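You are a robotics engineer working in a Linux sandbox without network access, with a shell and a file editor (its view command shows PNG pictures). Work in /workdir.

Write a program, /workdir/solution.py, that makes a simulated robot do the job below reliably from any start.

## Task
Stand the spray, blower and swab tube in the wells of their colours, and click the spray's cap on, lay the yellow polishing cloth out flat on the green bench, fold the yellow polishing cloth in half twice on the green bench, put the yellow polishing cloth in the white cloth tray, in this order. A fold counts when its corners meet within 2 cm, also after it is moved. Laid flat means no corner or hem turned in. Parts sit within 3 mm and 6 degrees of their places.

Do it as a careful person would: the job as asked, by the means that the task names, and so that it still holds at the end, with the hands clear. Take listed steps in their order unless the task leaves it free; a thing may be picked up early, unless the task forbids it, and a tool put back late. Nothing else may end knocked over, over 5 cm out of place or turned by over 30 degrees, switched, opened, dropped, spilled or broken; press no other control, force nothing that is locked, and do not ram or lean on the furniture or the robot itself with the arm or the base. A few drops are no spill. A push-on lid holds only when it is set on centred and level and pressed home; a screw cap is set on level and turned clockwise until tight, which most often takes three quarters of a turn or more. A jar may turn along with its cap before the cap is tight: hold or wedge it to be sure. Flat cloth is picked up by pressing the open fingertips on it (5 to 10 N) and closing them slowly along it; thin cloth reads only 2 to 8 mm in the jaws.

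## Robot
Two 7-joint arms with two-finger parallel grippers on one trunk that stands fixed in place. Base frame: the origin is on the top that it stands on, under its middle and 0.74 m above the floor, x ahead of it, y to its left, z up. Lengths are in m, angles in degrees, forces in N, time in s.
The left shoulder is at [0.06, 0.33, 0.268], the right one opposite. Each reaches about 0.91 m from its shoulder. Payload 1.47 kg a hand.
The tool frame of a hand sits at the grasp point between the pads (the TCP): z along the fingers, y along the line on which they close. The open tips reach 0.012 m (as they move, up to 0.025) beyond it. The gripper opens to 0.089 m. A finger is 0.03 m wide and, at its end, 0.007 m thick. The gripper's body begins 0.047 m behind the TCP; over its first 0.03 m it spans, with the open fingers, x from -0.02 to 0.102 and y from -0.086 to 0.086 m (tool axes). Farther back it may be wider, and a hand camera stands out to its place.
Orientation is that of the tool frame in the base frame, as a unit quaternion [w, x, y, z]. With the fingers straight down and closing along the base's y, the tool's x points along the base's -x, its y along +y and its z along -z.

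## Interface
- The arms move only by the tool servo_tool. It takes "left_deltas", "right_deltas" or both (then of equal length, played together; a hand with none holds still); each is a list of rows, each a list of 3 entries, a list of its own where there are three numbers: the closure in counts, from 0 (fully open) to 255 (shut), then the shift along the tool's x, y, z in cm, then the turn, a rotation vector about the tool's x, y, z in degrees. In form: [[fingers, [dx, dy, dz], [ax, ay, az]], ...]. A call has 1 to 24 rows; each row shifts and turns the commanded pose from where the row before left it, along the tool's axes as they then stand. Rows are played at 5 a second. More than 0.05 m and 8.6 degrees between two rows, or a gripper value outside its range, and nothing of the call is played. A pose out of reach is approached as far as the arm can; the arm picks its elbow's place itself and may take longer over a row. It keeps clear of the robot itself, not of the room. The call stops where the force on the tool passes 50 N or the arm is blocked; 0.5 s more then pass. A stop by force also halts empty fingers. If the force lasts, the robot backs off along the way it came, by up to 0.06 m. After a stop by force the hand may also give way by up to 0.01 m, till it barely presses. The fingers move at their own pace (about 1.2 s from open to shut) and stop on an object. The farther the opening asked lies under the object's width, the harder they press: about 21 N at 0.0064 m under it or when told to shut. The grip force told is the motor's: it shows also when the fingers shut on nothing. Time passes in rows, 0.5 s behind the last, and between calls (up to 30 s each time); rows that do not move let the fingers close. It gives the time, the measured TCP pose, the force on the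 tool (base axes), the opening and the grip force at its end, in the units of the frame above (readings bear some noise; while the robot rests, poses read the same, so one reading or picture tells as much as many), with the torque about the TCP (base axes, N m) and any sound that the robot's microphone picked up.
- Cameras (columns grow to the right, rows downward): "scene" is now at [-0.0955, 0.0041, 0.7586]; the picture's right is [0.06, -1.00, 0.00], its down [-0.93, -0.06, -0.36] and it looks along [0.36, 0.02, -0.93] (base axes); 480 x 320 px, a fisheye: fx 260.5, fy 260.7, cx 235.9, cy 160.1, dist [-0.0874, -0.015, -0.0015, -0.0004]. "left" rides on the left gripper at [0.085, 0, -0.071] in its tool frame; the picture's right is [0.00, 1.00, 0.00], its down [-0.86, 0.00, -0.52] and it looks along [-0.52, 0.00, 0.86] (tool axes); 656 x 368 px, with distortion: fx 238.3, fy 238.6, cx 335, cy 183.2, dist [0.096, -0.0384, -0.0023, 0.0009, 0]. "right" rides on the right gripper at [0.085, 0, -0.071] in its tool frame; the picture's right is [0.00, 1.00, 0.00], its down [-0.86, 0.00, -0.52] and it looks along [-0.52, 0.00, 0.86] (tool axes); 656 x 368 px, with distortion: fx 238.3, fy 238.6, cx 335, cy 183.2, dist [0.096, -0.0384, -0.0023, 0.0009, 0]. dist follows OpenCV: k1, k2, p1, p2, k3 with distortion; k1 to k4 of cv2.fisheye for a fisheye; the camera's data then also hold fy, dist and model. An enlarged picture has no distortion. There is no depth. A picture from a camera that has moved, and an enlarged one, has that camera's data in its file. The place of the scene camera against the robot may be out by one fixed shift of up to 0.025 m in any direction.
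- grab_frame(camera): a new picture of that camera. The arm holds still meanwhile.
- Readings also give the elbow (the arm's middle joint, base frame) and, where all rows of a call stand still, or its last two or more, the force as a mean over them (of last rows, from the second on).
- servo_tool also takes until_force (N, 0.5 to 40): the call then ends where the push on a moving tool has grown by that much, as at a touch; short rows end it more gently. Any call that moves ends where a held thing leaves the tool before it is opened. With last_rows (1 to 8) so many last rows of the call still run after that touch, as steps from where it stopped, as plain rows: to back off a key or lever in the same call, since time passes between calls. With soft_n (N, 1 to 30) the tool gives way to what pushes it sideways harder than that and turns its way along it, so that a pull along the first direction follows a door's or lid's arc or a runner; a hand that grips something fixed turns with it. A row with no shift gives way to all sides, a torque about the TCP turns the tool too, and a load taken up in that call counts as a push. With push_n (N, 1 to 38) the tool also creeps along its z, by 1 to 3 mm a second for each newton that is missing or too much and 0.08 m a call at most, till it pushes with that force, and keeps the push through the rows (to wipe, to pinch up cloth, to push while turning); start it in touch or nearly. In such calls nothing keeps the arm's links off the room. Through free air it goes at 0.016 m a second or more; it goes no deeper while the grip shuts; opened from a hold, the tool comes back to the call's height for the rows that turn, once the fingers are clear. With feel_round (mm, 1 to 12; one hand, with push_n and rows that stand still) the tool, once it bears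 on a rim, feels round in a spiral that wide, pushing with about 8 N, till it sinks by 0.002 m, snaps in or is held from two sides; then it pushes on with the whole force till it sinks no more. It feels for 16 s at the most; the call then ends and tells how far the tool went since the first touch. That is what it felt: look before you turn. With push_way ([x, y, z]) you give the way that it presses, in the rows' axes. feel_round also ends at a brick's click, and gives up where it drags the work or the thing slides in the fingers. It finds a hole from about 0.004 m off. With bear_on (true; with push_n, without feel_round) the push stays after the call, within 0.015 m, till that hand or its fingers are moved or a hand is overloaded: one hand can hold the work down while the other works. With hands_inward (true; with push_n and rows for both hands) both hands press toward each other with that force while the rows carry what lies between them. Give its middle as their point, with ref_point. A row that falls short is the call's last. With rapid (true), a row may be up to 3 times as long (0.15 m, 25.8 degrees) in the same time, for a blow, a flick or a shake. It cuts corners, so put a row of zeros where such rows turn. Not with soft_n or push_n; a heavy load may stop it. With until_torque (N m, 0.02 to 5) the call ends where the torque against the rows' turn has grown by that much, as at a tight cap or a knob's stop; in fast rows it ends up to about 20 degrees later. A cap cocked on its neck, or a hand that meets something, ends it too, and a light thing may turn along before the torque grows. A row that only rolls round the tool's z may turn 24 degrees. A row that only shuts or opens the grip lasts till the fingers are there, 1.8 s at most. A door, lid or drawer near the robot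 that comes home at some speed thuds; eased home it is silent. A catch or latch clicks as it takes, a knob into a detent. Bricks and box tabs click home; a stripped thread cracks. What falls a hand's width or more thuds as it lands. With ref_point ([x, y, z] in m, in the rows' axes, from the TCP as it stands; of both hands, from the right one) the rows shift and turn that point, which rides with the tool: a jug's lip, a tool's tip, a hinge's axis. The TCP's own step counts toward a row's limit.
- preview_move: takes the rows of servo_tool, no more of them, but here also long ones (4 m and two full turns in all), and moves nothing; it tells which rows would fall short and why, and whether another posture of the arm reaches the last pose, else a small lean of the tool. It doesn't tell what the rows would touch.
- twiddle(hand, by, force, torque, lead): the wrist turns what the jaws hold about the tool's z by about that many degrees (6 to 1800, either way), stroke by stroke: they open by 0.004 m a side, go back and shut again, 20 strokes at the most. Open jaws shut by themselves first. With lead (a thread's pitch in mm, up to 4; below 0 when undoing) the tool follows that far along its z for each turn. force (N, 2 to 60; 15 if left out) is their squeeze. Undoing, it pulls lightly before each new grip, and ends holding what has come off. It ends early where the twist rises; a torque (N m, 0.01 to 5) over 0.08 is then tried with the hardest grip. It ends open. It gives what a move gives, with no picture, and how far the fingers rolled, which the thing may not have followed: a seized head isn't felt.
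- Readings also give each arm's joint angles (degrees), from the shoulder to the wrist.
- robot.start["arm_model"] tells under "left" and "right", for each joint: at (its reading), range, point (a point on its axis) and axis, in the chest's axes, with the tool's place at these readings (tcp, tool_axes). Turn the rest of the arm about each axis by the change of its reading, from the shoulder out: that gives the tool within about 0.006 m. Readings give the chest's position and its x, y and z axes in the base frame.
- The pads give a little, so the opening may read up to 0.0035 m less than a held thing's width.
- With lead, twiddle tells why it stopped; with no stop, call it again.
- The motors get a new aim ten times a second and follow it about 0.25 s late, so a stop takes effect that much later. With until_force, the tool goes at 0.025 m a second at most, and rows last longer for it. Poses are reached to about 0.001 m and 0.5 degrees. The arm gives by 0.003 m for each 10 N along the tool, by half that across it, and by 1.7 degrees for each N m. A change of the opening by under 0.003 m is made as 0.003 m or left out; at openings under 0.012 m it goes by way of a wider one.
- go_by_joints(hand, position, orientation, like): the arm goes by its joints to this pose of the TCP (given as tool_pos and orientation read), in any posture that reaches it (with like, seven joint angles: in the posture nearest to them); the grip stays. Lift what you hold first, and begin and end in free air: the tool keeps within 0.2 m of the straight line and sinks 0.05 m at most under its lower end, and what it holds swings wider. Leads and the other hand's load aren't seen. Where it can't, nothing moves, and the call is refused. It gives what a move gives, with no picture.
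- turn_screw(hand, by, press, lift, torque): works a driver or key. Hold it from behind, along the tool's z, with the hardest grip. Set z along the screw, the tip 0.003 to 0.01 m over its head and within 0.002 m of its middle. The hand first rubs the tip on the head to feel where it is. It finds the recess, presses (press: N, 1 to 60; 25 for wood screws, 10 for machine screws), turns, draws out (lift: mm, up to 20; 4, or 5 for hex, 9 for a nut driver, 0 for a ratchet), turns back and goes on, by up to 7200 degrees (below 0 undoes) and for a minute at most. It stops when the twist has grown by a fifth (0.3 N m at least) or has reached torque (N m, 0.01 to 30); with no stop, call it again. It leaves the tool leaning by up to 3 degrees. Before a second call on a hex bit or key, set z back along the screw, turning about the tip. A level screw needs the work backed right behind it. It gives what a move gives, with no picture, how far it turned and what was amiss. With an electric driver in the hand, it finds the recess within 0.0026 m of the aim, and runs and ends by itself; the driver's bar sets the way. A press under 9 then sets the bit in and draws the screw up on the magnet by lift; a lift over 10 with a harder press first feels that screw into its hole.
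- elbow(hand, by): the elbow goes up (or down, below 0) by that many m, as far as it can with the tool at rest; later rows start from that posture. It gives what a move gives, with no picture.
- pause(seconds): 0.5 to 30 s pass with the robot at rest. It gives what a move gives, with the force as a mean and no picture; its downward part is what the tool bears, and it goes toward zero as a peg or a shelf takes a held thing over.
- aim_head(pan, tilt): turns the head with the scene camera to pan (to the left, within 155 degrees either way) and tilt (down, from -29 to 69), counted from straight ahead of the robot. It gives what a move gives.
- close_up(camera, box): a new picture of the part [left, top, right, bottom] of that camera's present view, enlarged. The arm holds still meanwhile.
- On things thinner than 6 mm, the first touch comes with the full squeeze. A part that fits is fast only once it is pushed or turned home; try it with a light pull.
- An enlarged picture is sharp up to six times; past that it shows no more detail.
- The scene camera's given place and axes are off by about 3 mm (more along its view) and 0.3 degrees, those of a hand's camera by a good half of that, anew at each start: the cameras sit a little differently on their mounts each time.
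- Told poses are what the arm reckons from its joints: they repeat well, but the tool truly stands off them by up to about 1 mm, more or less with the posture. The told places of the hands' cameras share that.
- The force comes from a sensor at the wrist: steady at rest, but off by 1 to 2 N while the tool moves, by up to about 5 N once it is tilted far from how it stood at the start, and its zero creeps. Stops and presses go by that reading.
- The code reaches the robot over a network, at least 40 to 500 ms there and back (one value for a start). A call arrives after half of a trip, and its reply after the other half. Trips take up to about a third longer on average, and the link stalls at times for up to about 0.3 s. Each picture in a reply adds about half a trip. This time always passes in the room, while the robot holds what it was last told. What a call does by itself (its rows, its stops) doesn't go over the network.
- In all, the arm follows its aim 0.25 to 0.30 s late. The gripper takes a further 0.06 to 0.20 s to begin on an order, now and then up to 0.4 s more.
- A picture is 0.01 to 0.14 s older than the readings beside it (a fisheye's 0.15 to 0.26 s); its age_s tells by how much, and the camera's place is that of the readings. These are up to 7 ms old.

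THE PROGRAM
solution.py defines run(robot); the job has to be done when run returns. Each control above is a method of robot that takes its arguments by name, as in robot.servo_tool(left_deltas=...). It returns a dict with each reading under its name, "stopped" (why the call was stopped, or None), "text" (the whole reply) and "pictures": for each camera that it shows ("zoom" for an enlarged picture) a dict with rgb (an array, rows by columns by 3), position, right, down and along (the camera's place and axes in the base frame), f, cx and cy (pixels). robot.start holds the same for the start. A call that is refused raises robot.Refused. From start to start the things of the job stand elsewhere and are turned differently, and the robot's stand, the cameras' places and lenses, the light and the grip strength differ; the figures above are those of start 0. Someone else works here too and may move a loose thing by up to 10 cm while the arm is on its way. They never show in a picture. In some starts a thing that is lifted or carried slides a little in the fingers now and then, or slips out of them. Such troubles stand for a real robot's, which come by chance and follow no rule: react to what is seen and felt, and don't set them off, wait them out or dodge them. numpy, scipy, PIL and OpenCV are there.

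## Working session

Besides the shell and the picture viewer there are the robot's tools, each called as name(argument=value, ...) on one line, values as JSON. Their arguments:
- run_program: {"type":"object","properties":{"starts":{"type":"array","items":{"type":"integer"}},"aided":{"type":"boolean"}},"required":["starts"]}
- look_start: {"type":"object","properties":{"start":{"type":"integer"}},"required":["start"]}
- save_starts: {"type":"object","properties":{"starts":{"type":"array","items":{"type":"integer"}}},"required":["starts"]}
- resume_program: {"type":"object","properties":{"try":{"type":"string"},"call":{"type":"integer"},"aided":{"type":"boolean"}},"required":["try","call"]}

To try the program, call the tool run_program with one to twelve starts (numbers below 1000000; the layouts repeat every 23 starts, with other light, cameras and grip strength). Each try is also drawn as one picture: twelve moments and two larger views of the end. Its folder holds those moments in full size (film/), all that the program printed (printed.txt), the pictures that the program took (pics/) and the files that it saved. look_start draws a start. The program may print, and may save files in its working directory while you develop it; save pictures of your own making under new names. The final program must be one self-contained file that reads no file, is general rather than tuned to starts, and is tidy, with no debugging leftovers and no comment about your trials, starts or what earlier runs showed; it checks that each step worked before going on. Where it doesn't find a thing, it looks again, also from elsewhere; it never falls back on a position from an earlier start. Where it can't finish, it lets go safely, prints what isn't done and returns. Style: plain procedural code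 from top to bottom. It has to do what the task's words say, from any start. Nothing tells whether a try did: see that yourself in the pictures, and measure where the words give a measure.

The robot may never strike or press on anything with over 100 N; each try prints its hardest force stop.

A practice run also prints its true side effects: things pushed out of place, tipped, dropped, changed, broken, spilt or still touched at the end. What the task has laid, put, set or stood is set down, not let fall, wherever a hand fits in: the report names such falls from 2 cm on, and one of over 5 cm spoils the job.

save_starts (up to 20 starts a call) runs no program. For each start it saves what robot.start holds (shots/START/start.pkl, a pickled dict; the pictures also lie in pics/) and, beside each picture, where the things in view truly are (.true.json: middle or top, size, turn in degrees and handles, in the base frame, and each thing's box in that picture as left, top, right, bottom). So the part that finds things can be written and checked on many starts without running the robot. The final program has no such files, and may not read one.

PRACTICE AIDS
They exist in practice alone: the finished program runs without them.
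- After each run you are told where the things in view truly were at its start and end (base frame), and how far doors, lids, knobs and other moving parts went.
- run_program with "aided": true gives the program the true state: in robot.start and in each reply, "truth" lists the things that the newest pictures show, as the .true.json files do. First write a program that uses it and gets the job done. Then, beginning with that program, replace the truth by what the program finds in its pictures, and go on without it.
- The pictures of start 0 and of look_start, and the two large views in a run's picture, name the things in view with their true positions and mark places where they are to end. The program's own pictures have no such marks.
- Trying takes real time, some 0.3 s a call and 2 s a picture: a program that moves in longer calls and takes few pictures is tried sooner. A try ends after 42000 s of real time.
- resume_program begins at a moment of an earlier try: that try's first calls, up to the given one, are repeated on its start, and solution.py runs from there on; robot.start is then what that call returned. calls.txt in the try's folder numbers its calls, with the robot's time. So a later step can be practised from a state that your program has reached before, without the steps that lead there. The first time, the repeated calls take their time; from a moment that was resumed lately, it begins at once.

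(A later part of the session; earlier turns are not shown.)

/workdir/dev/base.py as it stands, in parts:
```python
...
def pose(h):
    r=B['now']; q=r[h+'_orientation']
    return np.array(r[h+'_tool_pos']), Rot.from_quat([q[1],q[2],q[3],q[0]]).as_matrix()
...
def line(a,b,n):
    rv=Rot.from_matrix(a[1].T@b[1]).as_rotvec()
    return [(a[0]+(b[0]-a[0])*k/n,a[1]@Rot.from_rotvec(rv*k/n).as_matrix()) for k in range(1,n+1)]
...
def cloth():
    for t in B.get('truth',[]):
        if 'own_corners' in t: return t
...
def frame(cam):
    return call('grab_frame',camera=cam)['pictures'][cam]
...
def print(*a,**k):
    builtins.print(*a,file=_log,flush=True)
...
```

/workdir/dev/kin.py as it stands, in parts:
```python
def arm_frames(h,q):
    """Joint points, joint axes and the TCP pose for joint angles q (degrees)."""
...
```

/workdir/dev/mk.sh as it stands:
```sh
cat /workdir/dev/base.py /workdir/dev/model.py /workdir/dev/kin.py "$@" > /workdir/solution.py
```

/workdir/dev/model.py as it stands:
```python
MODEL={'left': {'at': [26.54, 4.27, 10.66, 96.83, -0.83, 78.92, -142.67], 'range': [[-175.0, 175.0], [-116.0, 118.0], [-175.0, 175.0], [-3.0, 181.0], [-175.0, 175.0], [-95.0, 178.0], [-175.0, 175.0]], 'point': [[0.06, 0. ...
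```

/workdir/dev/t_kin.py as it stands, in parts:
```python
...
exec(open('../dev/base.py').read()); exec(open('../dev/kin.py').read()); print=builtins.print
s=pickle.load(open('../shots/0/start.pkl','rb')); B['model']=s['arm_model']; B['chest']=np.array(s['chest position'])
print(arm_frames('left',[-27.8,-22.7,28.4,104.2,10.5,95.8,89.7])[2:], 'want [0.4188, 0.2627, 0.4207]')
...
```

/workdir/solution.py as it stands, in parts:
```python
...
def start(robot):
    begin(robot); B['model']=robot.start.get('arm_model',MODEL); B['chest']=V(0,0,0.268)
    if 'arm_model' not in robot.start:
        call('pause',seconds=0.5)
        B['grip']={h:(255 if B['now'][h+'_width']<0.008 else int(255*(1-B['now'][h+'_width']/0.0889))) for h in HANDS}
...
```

View /workdir/out/m.png

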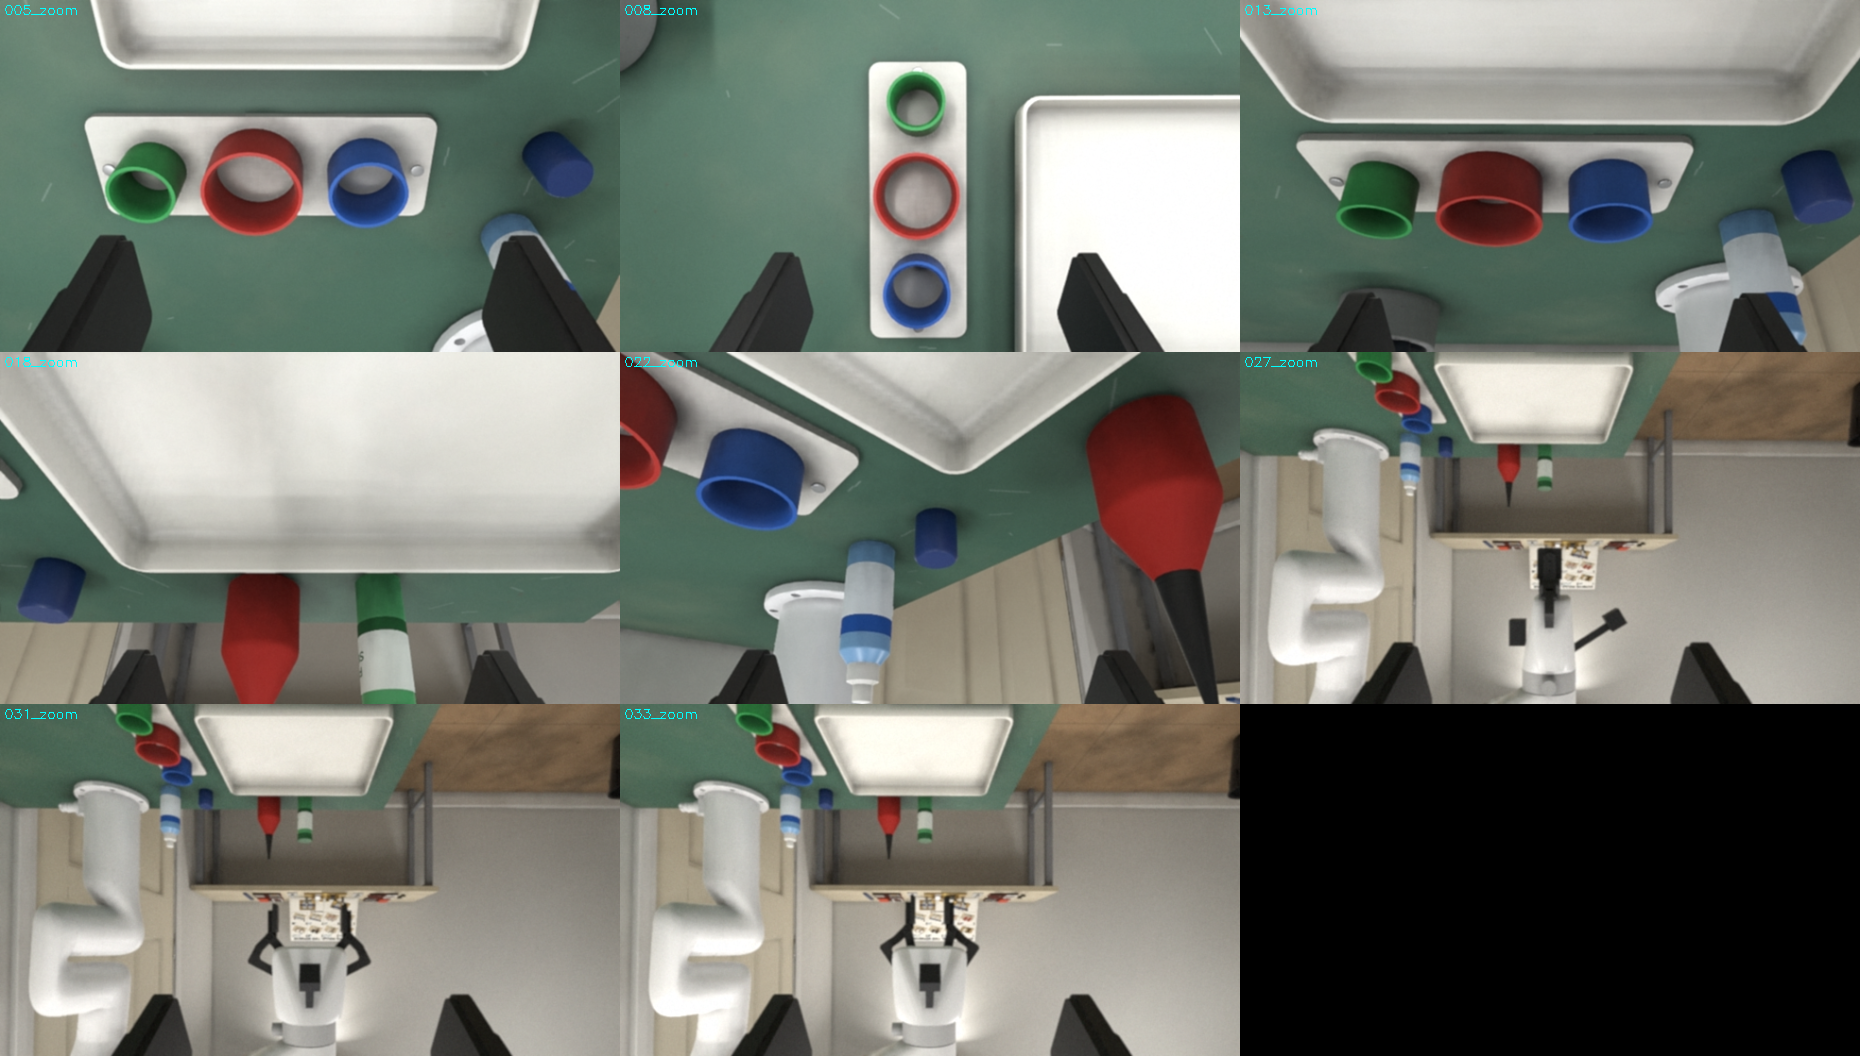

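```bash
cd /workdir && cat > dev/vis.py <<'EOF'
import numpy as np, cv2, pickle
def project(p,X):
    d=(np.asarray(X,float)-p['position'])@np.array([p['right'],p['down'],p['along']]).T
    z=np.maximum(d[...,2],1e-3); x,y=d[...,0]/z,d[...,1]/z
    if p.get('dist') is not None:
        r2=x*x+y*y; k=p['dist']
        if p.get('model')=='fisheye':
            r=np.sqrt(r2)+1e-9; t=np.arctan(r); s=t*(1+k[0]*t**2+k[1]*t**4+k[2]*t**6+k[3]*t**8)/r; x,y=x*s,y*s
        else:
            r2=np.minimum(r2,3); s=1+k[0]*r2+k[1]*r2**2+k[4]*r2**3
            x,y=x*s+2*k[2]*x*y+k[3]*(r2+2*x*x),y*s+k[2]*(r2+2*y*y)+2*k[3]*x*y
    return np.stack([p['cx']+p['f']*x,p['cy']+p.get('fy',p['f'])*y],-1)
def plane(p,o,eu,ev,ur,vr,res,grid=0.01):
    u=np.arange(ur[0],ur[1],res); v=np.arange(vr[1],vr[0],-res)
    X=np.array(o)+u[None,:,None]*np.array(eu)+v[:,None,None]*np.array(ev)
    uv=project(p,X).astype(np.float32)
    im=cv2.remap(np.ascontiguousarray(p['rgb'][...,::-1]),uv[...,0],uv[...,1],cv2.INTER_CUBIC); g=im.copy()
    if grid:
        for a in np.arange(np.ceil(ur[0]/grid),ur[1]/grid):
            x=int(round((a*grid-ur[0])/res)); cv2.line(g,(x,0),(x,len(v)),(255,255,0),1); cv2.putText(im,'%g'%round(a*grid*100,1),(x+1,10),0,0.33,(0,255,255),1)
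        for a in np.arange(np.ceil(vr[0]/grid),vr[1]/grid):
            y=int(round((vr[1]-a*grid)/res)); cv2.line(g,(0,y),(len(u),y),(255,255,0),1); cv2.putText(im,'%g'%round(a*grid*100,1),(0,y-1),0,0.33,(0,255,255),1)
        im=cv2.addWeighted(im,0.7,g,0.3,0)
    return im
def hcat(ims):
    H=max(i.shape[0] for i in ims); return np.hstack([np.pad(i,((0,H-i.shape[0]),(0,4),(0,0))) for i in ims])
def vcat(ims):
    W=max(i.shape[1] for i in ims); return np.vstack([np.pad(i,((0,4),(0,W-i.shape[1]),(0,0))) for i in ims])
EOF
cat > /tmp/a.py <<'EOF'
import sys; sys.path.insert(0,'/workdir/dev')
from vis import *
o=pickle.load(open('/workdir/runs/015_start0/out.pkl','rb'))
P=[x[1] for x in o]
print(len(P),P[0].keys())
a=plane(P[11],[0.45,-0.15,0.25],[1,0,0],[0,0,1],(-0.1,0.14),(-0.03,0.24),0.0006,0.02)
b=plane(P[13],[0.45,-0.15,0.25],[1,0,0],[0,0,1],(-0.11,0.11),(-0.03,0.24),0.0006,0.02)
c=plane(P[14],[0.45,-0.15,0.25],[1,0,0],[0,0,1],(-0.11,0.11),(-0.03,0.24),0.0006,0.02)
def side(p,xy,h=0.13):
    d=np.r_[np.array(xy)-p['position'][:2],0]; d/=np.linalg.norm(d)
    return plane(p,[*xy,0],[d[1],-d[0],0],[0,0,1],(-0.035,0.035),(-0.015,h),0.0003)
r=[side(P[9],[0.187,-0.299]),side(P[8],[0.369,-0.332]),side(P[6],[0.44,-0.323]),side(P[9],[0.25,-0.308]),side(P[11],[0.187,-0.299]),side(P[11],[0.369,-0.332])]
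cv2.imwrite('/workdir/out/m.png',vcat([hcat([a,b,c]),hcat(r)]))
EOF
python3 /tmp/a.py
```

```text
15 dict_keys(['position', 'right', 'down', 'along', 'f', 'cx', 'cy', 'fy', 'dist', 'model', 'age_s', 'rgb'])
```

View /workdir/out/m.png

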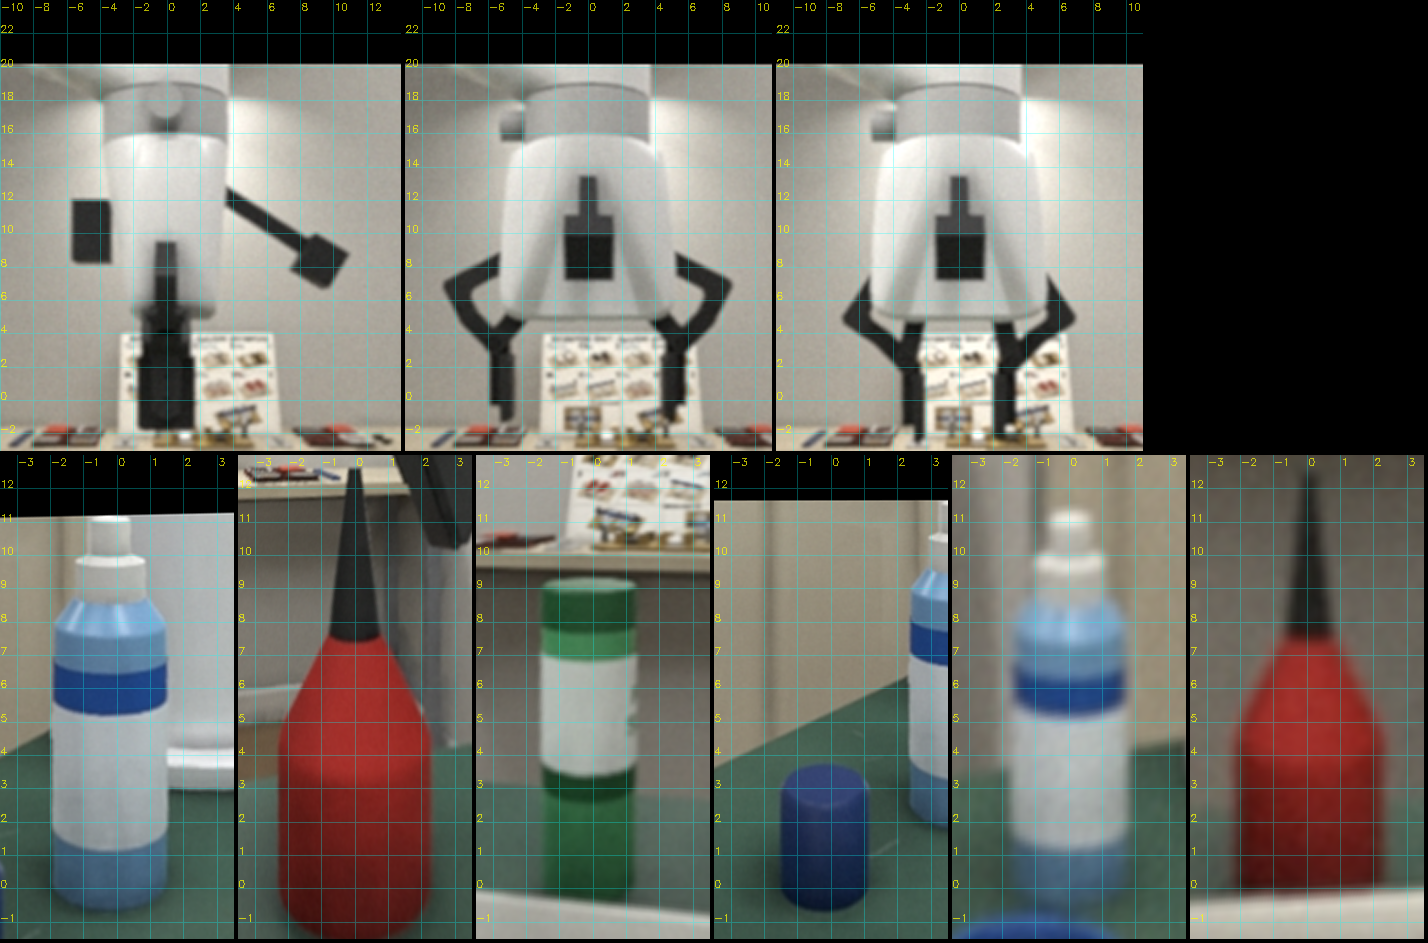

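```bash
cd /workdir
cat > /tmp/a.py <<'EOF'
import sys; sys.path.insert(0,'/workdir/dev')
from vis import *
o=pickle.load(open('/workdir/runs/015_start0/out.pkl','rb'))
P=[x[1] for x in o]
ims=[plane(P[k],[0.255,-0.17,z],[0,-1,0],[1,0,0],(-0.11,0.11),(-0.045,0.045),0.00025) for k,z in ((3,0.03),(1,0.03),(5,0.03),(3,0.004),(1,0.004),(5,0.004))]
cv2.imwrite('/workdir/out/m.png',hcat([vcat(ims[:3]),vcat(ims[3:])]))
EOF
python3 /tmp/a.py
```

```text
(no output)
```

View /workdir/out/m.png

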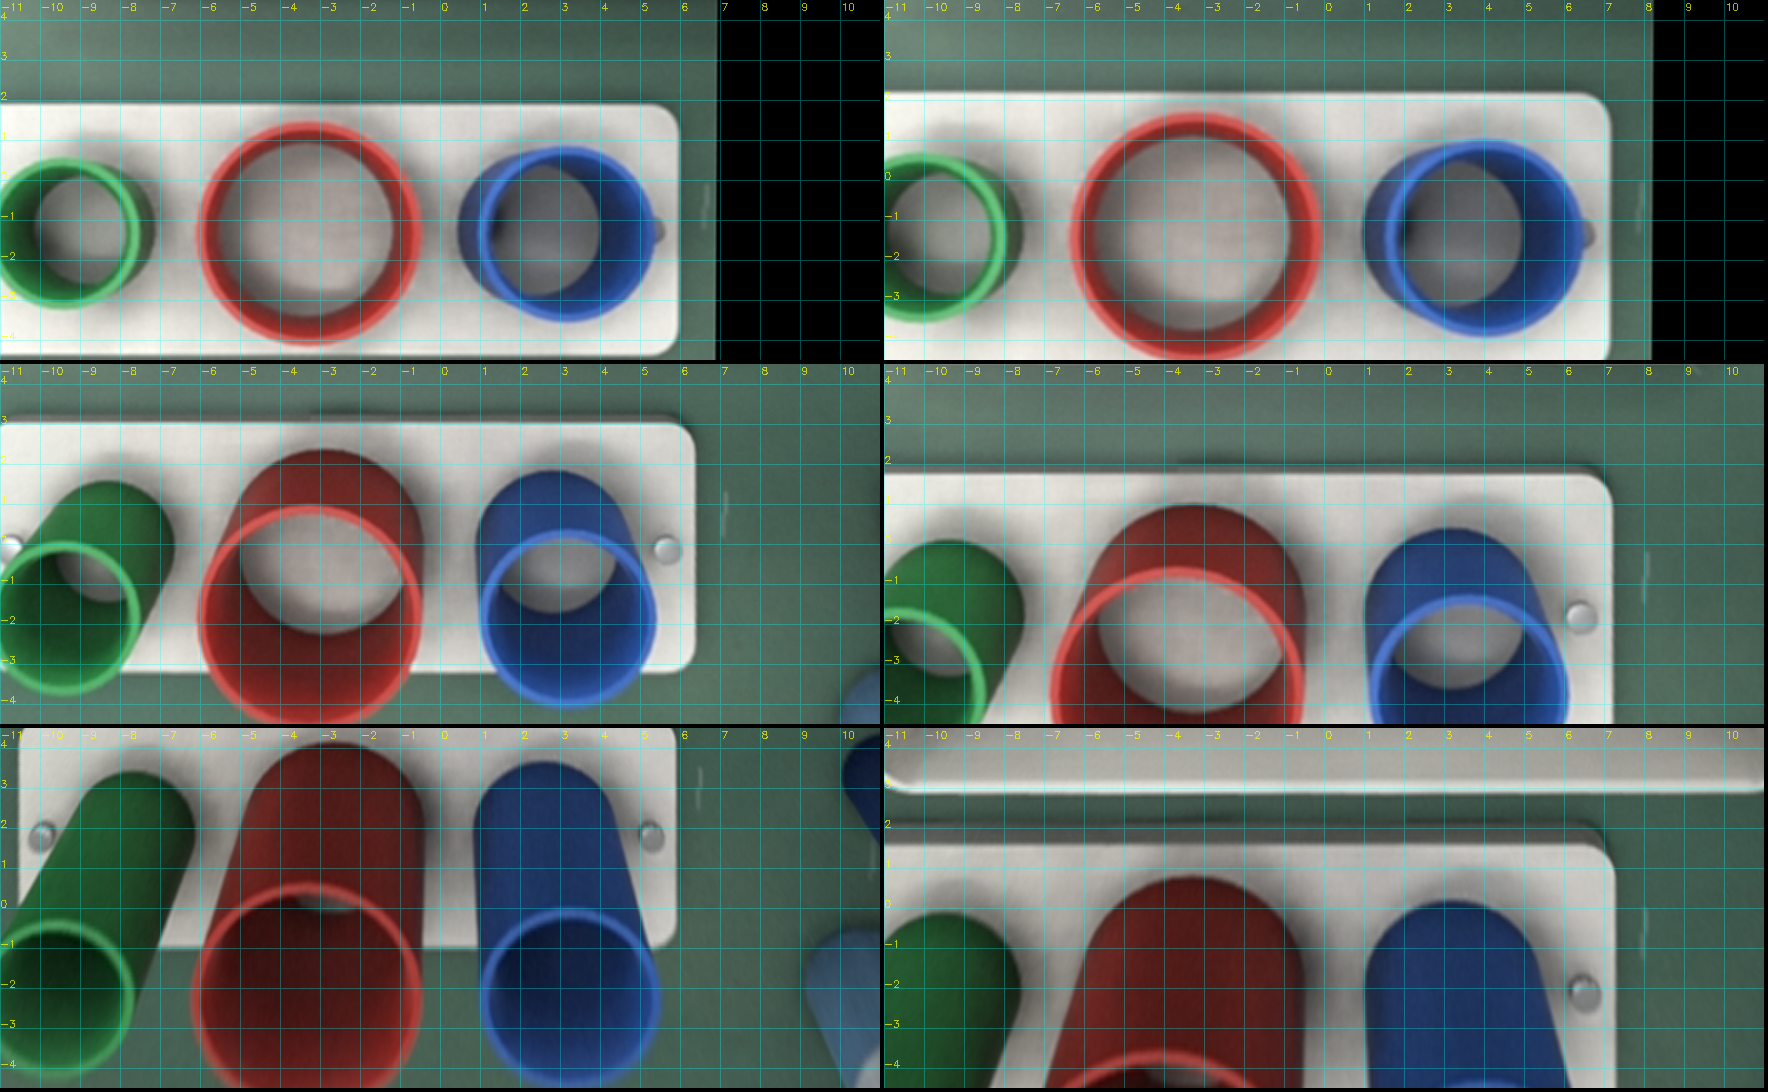

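```bash
mkdir -p /workdir/src && cd /workdir
cat > src/a_core.py <<'EOF'
"""Racks a spray, a blower and a swab tube, caps the spray, then spreads, folds and stows a cloth.

Lengths are in m and angles in degrees. A pose is a pair (position, rotation matrix) in the base frame.
"""
import itertools

import cv2
import numpy as np
from scipy import ndimage
from scipy.spatial.transform import Rotation

HANDS = ("left", "right")
SIDE = {"left": 1, "right": -1}
UP = np.array([0.0, 0.0, 1.0])
OPEN = 0.0888
FINGER_REACH = 0.0245  # from the TCP to the tips of nearly shut fingers
WALL_X = -0.19
TRAVEL_Z = 0.23        # at this height a hand passes over everything on the bench

state = {}             # the robot, its last readings and what is known of the bench


class Trouble(Exception):
    """A step did not work."""


# ---------------------------------------------------------------- geometry

def vec(*values):
    return np.array(values, float)


def norm(v):
    return np.linalg.norm(v, axis=-1)


def unit(v):
    return v / max(norm(v), 1e-9)


def at_height(point, z):
    return vec(point[0], point[1], z)


def heading(yaw):
    return vec(np.cos(np.radians(yaw)), np.sin(np.radians(yaw)), 0)


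def yaw_of(v):
    return np.degrees(np.arctan2(v[1], v[0]))


def wrap(angle):
    return (angle + 180) % 360 - 180


def turn(axis, angle):
    return cv2.Rodrigues(np.radians(angle) * np.asarray(axis, float))[0]


def angle_about(axis, a, b):
    return np.degrees(np.arctan2(np.cross(a, b) @ axis, a @ b))


def downward(yaw, tilt=0):
    """Fingers down, the camera on the side of yaw; tilt leans the fingers toward that side."""
    return turn(UP, yaw) @ np.diag([1.0, -1.0, -1.0]) @ turn([0, 1, 0], tilt)


def shifted(pose, shift):
    return pose[0] + shift, pose[1]


def between(a, b, share):
    spin = Rotation.from_matrix(a[1].T @ b[1]).as_rotvec()
    return a[0] + (b[0] - a[0]) * share, a[1] @ cv2.Rodrigues(spin * share)[0]


def turn_between(a, b):
    return np.degrees(np.arccos(np.clip((np.trace(a[1].T @ b[1]) - 1) / 2, -1, 1)))


# ---------------------------------------------------------------- reach and clearance

def shoulder(hand):
    return vec(0.06, 0.33 * SIDE[hand], 0.268)


def posture(hand, pose):
    """Joint angles, elbow and wrist of an easy elbow-up posture for a pose, or None if there is none."""
    upper, fore = 0.2977, 0.3512
    along = pose[1][:, 2]
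    knuckle = pose[0] - 0.247 * along - shoulder(hand)
    offset = unit(np.cross(along, np.cross(UP, knuckle)))
    for _ in range(12):
        wrist = knuckle - 0.076 * offset
        out, span = unit(at_height(wrist, 0)), np.clip(norm(wrist), 0.1, 0.645)
        lean = np.arctan2(wrist @ out, wrist[2]) - np.arccos((upper**2 + span**2 - fore**2) / (2 * upper * span))
        elbow = upper * (out * np.sin(lean) + UP * np.cos(lean))
        slope = np.arctan2((wrist - elbow) @ out, (wrist - elbow)[2]) + np.radians(12.75)
        forearm = out * np.sin(slope) + UP * np.cos(slope)
        wanted = unit(forearm - (forearm @ along) * along)
        wanted *= np.sign(wanted @ np.cross(along, np.cross(UP, out)))
        miss, offset = norm(wanted - offset), unit(offset + 1.5 * wanted)
    hinge, mirror, j2 = np.cross(offset, along), -SIDE[hand], np.degrees(lean) - 10.16
    joints = vec(mirror * yaw_of(out), j2, 0, (np.degrees(slope) - j2) % 360,
                 mirror * angle_about(forearm, np.cross(UP, out), hinge), angle_about(hinge, forearm, along),
                 mirror * angle_about(along, offset, pose[1][:, 0]))
    easy = (miss < 0.05 and span < 0.635 and abs(joints[0]) < 125 and joints[3] < 174 and abs(joints[4]) < 75
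            and -85 < joints[5] < 165 and abs(joints[6]) < 166 and shoulder(hand)[0] + elbow[0] > WALL_X + 0.12)
    return (joints, shoulder(hand) + elbow, shoulder(hand) + wrist) if easy else None


def hand_spheres(pose, width):
    """Spheres (x, y, z, radius) that cover a hand with this opening."""
    tip = FINGER_REACH - 0.012 * (width / OPEN) ** 3
    spheres = [(0.091, 0, -0.083, 0.023), (0.055, 0, -0.11, 0.012), (-0.045, 0, -0.1, 0.025),
               (0, 0, -0.072, 0.026), (0, 0, -0.17, 0.042), (0, 0, -0.225, 0.048)]
    for s in (-1, 1):
        spheres += [(0, s * 0.027, -0.072, 0.026), (0, s * 0.017, -0.115, 0.037),
                    (0, s * (0.042 + 0.34 * width), -0.056, 0.016), (0, s * (width / 2 + 0.008), -0.025, 0.015)]
        spheres += [(x, s * (width / 2 + 0.005), z, 0.007) for x in (-0.009, 0.009) for z in (tip - 0.006, 0)]
    spheres = np.array(spheres)
    return np.c_[pose[0] + spheres[:, :3] @ pose[1].T, spheres[:, 3]]


def gap_to_posts(spheres, posts):
    """The least gap between spheres and upright cylinders (x, y, radius, top)."""
    posts = np.array(posts, float).reshape(-1, 4)
    aside = norm(spheres[:, None, :2] - posts[:, :2]) - posts[:, 2]
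    above = spheres[:, None, 2] - posts[:, 3]
    gaps = np.hypot(np.maximum(aside, 0), np.maximum(above, 0)) - spheres[:, None, 3]
    return gaps.min(initial=1.0)


def robot_posts():
    return [(0, 0, 0.05, 1.0)] + [(*shoulder(hand)[:2], 0.065, 0.36) for hand in HANDS]


# ---------------------------------------------------------------- moving

def command(name, **arguments):
    robot = state["robot"]
    try:
        reply = getattr(robot, name)(**arguments)
    except robot.Refused as refusal:
        raise Trouble(f"{name} was refused: {refusal}")
    if "left_tool_pos" in reply:
        state["readings"] = reply
    return reply


def reading(hand, name):
    return state["readings"][f"{hand}_{name}"]


def pose_of(hand):
    w, x, y, z = reading(hand, "orientation")
    return vec(*reading(hand, "tool_pos")), Rotation.from_quat([x, y, z, w]).as_matrix()


def play(paths, **options):
    """Sends the hands through lists of poses, one row each. Returns why they stopped early, or None."""
    rows = {}
    for hand, path in paths.items():
        closure = int(round(255 * (1 - state["opening"][hand] / OPEN)))
        rows[hand] = [[closure, (100 * a[1].T @ (b[0] - a[0])).tolist(),
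                       Rotation.from_matrix(a[1].T @ b[1]).as_rotvec(degrees=True).tolist()]
                      for a, b in zip([pose_of(hand)] + path, path)]
    for first in range(0, len(path), 24):
        part = {f"{hand}_deltas": rows[hand][first:first + 24] for hand in rows}
        stopped = command("servo_tool", **part, **options)["stopped"]
        if stopped:
            return stopped
    return None


def glide(*waypoints, step=0.04, **options):
    """Moves straight through waypoints ({hand: pose}). Returns why it stopped early, or None."""
    last = {hand: pose_of(hand) for hand in waypoints[0]}
    paths = {hand: [] for hand in last}
    for goal in waypoints:
        count = 1 + int(max(max(norm(goal[hand][0] - last[hand][0]) / step,
                                turn_between(last[hand], goal[hand]) / 8) for hand in goal))
        for hand in goal:
            paths[hand] += [between(last[hand], goal[hand], (k + 1) / count) for k in range(count)]
        last = goal
    return play(paths, **options)


def move(*waypoints, step=0.04):
    """Moves straight through waypoints and makes sure that the hands arrived."""
    stopped = glide(*waypoints, step=step)
    if stopped or any(norm(pose_of(hand)[0] - pose[0]) > 0.012 for hand, pose in waypoints[-1].items()):
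        raise Trouble(f"a move fell short ({stopped or 'out of reach'})")


def set_opening(hands, width, **options):
    for hand in hands:
        state["opening"][hand] = width
    return play({hand: [pose_of(hand)] for hand in hands}, **options)


def swing(hand, pose):
    """Takes an empty hand by its joints through free air, into an easy posture."""
    x, y, z, w = Rotation.from_matrix(pose[1]).as_quat().tolist()
    easy = posture(hand, pose)
    if easy is None:
        raise Trouble("a pose is out of easy reach")
    stopped = command("go_by_joints", hand=hand, position=pose[0].tolist(), orientation=[w, x, y, z],
                      like=easy[0].tolist())["stopped"]
    if stopped:
        raise Trouble(f"a move fell short ({stopped})")
EOF
cat > /tmp/a.py <<'EOF'
exec(open('/workdir/src/a_core.py').read())
exec(open('/workdir/dev/model.py').read())
import time
B={'model':MODEL,'chest':vec(0,0,0.268)}
src=open('/workdir/dev/kin.py').read(); exec(src[:src.index('def ik')])
rng=np.random.default_rng(0); errs=[]; t=time.time(); n=0
for k in range(600):
    h=HANDS[k%2]; p=vec(rng.uniform(0,0.6),rng.uniform(-0.45,0.45),rng.uniform(0.03,0.4)); R=downward(rng.uniform(-180,180),rng.uniform(-45,45))
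    r=posture(h,(p,R))
    if r is None: continue
    pts,ax,tcp,Rt=arm_frames(h,r[0]); errs.append((norm(tcp-p),turn_between((p,R),(p,Rt)),norm(pts[3]-r[1])))
errs=np.array(errs); print(len(errs),errs.max(0),np.median(errs,0),(time.time()-t)/600)
for tilt in (0,-15,-30,-45):
  print('tilt',tilt)
  for z in (0.026,0.08,0.15,0.23,0.3,0.4):
    ok=[r for r in np.arange(0.05,0.9,0.005) if posture('right',(vec(0.06+r,-0.33,z),downward(0,tilt)))]
    print(z,round(min(ok),3),round(max(ok),3),end=' | ')
  print()
EOF
python3 /tmp/a.py
```

```text
349 [2.91598523e-04 5.69371053e-02 6.48029561e-05] [2.00890972e-04 0.00000000e+00 4.62730659e-05] 0.0010923620065053305
tilt 0
0.026 0.25 0.71 | 0.08 0.24 0.705 | 0.15 0.27 0.695 | 0.23 0.295 0.675 | 0.3 0.3 0.645 | 0.4 0.28 0.585 | 
tilt -15
0.026 0.18 0.64 | 0.08 0.17 0.64 | 0.15 0.21 0.625 | 0.23 0.23 0.605 | 0.3 0.23 0.57 | 0.4 0.21 0.51 | 
tilt -30
0.026 0.115 0.575 | 0.08 0.1 0.57 | 0.15 0.14 0.56 | 0.23 0.16 0.54 | 0.3 0.165 0.51 | 0.4 0.145 0.445 | 
tilt -45
0.026 0.05 0.51 | 0.08 0.05 0.51 | 0.15 0.065 0.5 | 0.23 0.095 0.48 | 0.3 0.105 0.455 | 0.4 0.09 0.4 | 
```

```bash
cd /workdir && sed -i 's/joints\[3\] < 174/joints[3] < 177/' src/a_core.py && cat > dev/devlib.py <<'EOF'


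# ======== dev only
import builtins, pickle, time
np.set_printoptions(precision=4,suppress=True,linewidth=170)
_log=open('log.txt','w'); _t0=time.time(); _n=[0]; TRUTH={}
def log(*a):
    builtins.print(f"[{_n[0]} {state.get('readings',{}).get('clock',0):.0f}s {time.time()-_t0:.0f}r]",*a,file=_log,flush=True)
def note_truth(r):
    for t in r.get('truth') or []:
        if 'centre' in t: TRUTH[t['name']]=t
        elif t['name']=='green bench': TRUTH['bench']=t
_command=command
def command(name,**kw):
    r=_command(name,**kw); _n[0]+=1; note_truth(r)
    if r.get('stopped'): log('STOP',name,r['stopped'][:150])
    return r
def boot(robot):
    state.update(robot=robot,readings=robot.start); note_truth(robot.start)
    if 'left_tool_pos' not in robot.start: command('pause',seconds=0.5)
    state['opening']={h:(0 if reading(h,'width')<0.01 else min(OPEN,reading(h,'width'))) for h in HANDS}
def show(tag,h):
    log(tag,h,reading(h,'tool_pos'),'F',reading(h,'wrist_force'),'w',reading(h,'width'),reading(h,'finger_force'),'J',reading(h,'joint angles'))
def cloth_truth(): return TRUTH.get('yellow polishing cloth')
def cinfo(tag):
    c=cloth_truth()
    if not c: return None
    k=np.array(c['own_corners']); log(tag,'open',c['lies_open'],'top',c['top_z'],k.tolist(),'sides',norm(k-np.roll(k,-1,0)).round(3)); return k
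EOF
cat > dev/e11.py <<'EOF'
def run(robot):
    boot(robot); out={'start':{k:v for k,v in robot.start.items() if k!='pictures'}}
    def snap(tag,h,box=None):
        r=command('grab_frame',camera=h) if box is None else command('close_up',camera=h,box=box)
        out[tag]=dict(r['pictures'][h if box is None else 'zoom'],pose=pose_of(h),width=reading(h,'width'))
    swing('left',(vec(0.36,0.17,0.39),downward(0,15))); show('L','left')
    swing('right',(vec(0.40,-0.27,0.31),downward(90,15))); show('R','right')
    snap('cloth','left'); snap('clothz','left',[130,0,540,230]); snap('lf','left',[185,165,485,333])
    snap('r1','right'); snap('rf','right',[185,165,485,333])
    move({'right':(vec(0.38,-0.22,0.26),downward(0,-10))}); snap('r2','right')
    t=TRUTH['white cloth tray']['centre']
    move({'right':(vec(t[0]-0.10,t[1]+0.03,0.2),downward(10,-10))}); snap('r3','right'); snap('r3z','right',[185,70,485,238])
    out['truth']=dict(TRUTH)
    pickle.dump(out,open('out.pkl','wb'))
EOF
cat src/a_core.py dev/devlib.py dev/e11.py > solution.py
python3 - <<'EOF'
import pickle,numpy as np
for s in range(23):
    d=pickle.load(open(f'/workdir/shots/{s}/start.pkl','rb')); print(s,d['left_tool_pos'],d['right_tool_pos'],d['left_width'],end=' ; ')
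EOF
```

```text
0 [0.4618, 0.0306, 0.3202] [0.456, -0.3725, 0.2645] 0.0888 ; 1 [0.4544, 0.0897, 0.2657] [0.4136, -0.286, 0.3548] 0.0888 ; 2 [0.4613, -0.0394, 0.226] [0.2254, -0.6947, 0.3497] 0.0889 ; 3 [0.4633, 0.0074, 0.2772] [0.3858, -0.3664, 0.3255] 0.089 ; 4 [0.4622, -0.0181, 0.3527] [0.4439, -0.4623, 0.2616] 0.0888 ; 5 [0.3785, 0.1014, 0.2924] [0.3868, -0.2537, 0.3358] 0.0887 ; 6 [0.4625, 0.0064, 0.2868] [0.4503, -0.4513, 0.3412] 0.0887 ; 7 [0.4601, -0.0517, 0.2258] [0.3665, -0.5224, 0.3375] 0.0889 ; 8 [0.3809, 0.091, 0.2879] [0.4241, -0.3246, 0.2919] 0.0888 ; 9 [0.3899, -0.0338, 0.3035] [0.0775, -0.7305, 0.2897] 0.0888 ; 10 [0.4627, -0.0044, 0.353] [0.4034, -0.3504, 0.2585] 0.0888 ; 11 [0.4629, 0.021, 0.3144] [0.4136, -0.392, 0.2623] 0.0888 ; 12 [0.4558, 0.0805, 0.2548] [0.3742, -0.2722, 0.3542] 0.0889 ; 13 [0.39, 0.0355, 0.2808] [0.3815, -0.3629, 0.3407] 0.0888 ; 14 [0.5572, 0.0379, 0.2511] [0.4295, -0.475, 0.2654] 0.0888 ; 15 [0.4848, 0.0727, 0.2262] [0.3686, -0.3512, 0.3365] 0.0887 ; 16 [0.4612, -0.0314, 0.3219] [0.3819, -0.3728, 0.2896] 0.0887 ; 17 [0.4618, 0.0323, 0.254] [0.2206, -0.6963, 0.2917] 0.0887 ; 18 [0.459, -0.0606, 0.2262] [0.0685, -0.7304, 0.3499] 0.0888 ; 19 [0.3897, 0.0331, 0.3256] [0.3739, -0.2733, 0.3193] 0.0887 ; 20 [0.4626, 0.0241, 0.3283] [0.3703, -0.3319, 0.3042] 0.0889 ; 21 [0.462, 0.023, 0.281] [0.4787, -0.4367, 0.2653] 0.0887 ; 22 [0.4618, 0.0052, 0.275] [0.3538, -0.2982, 0.3523] 0.0888 ; 
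```

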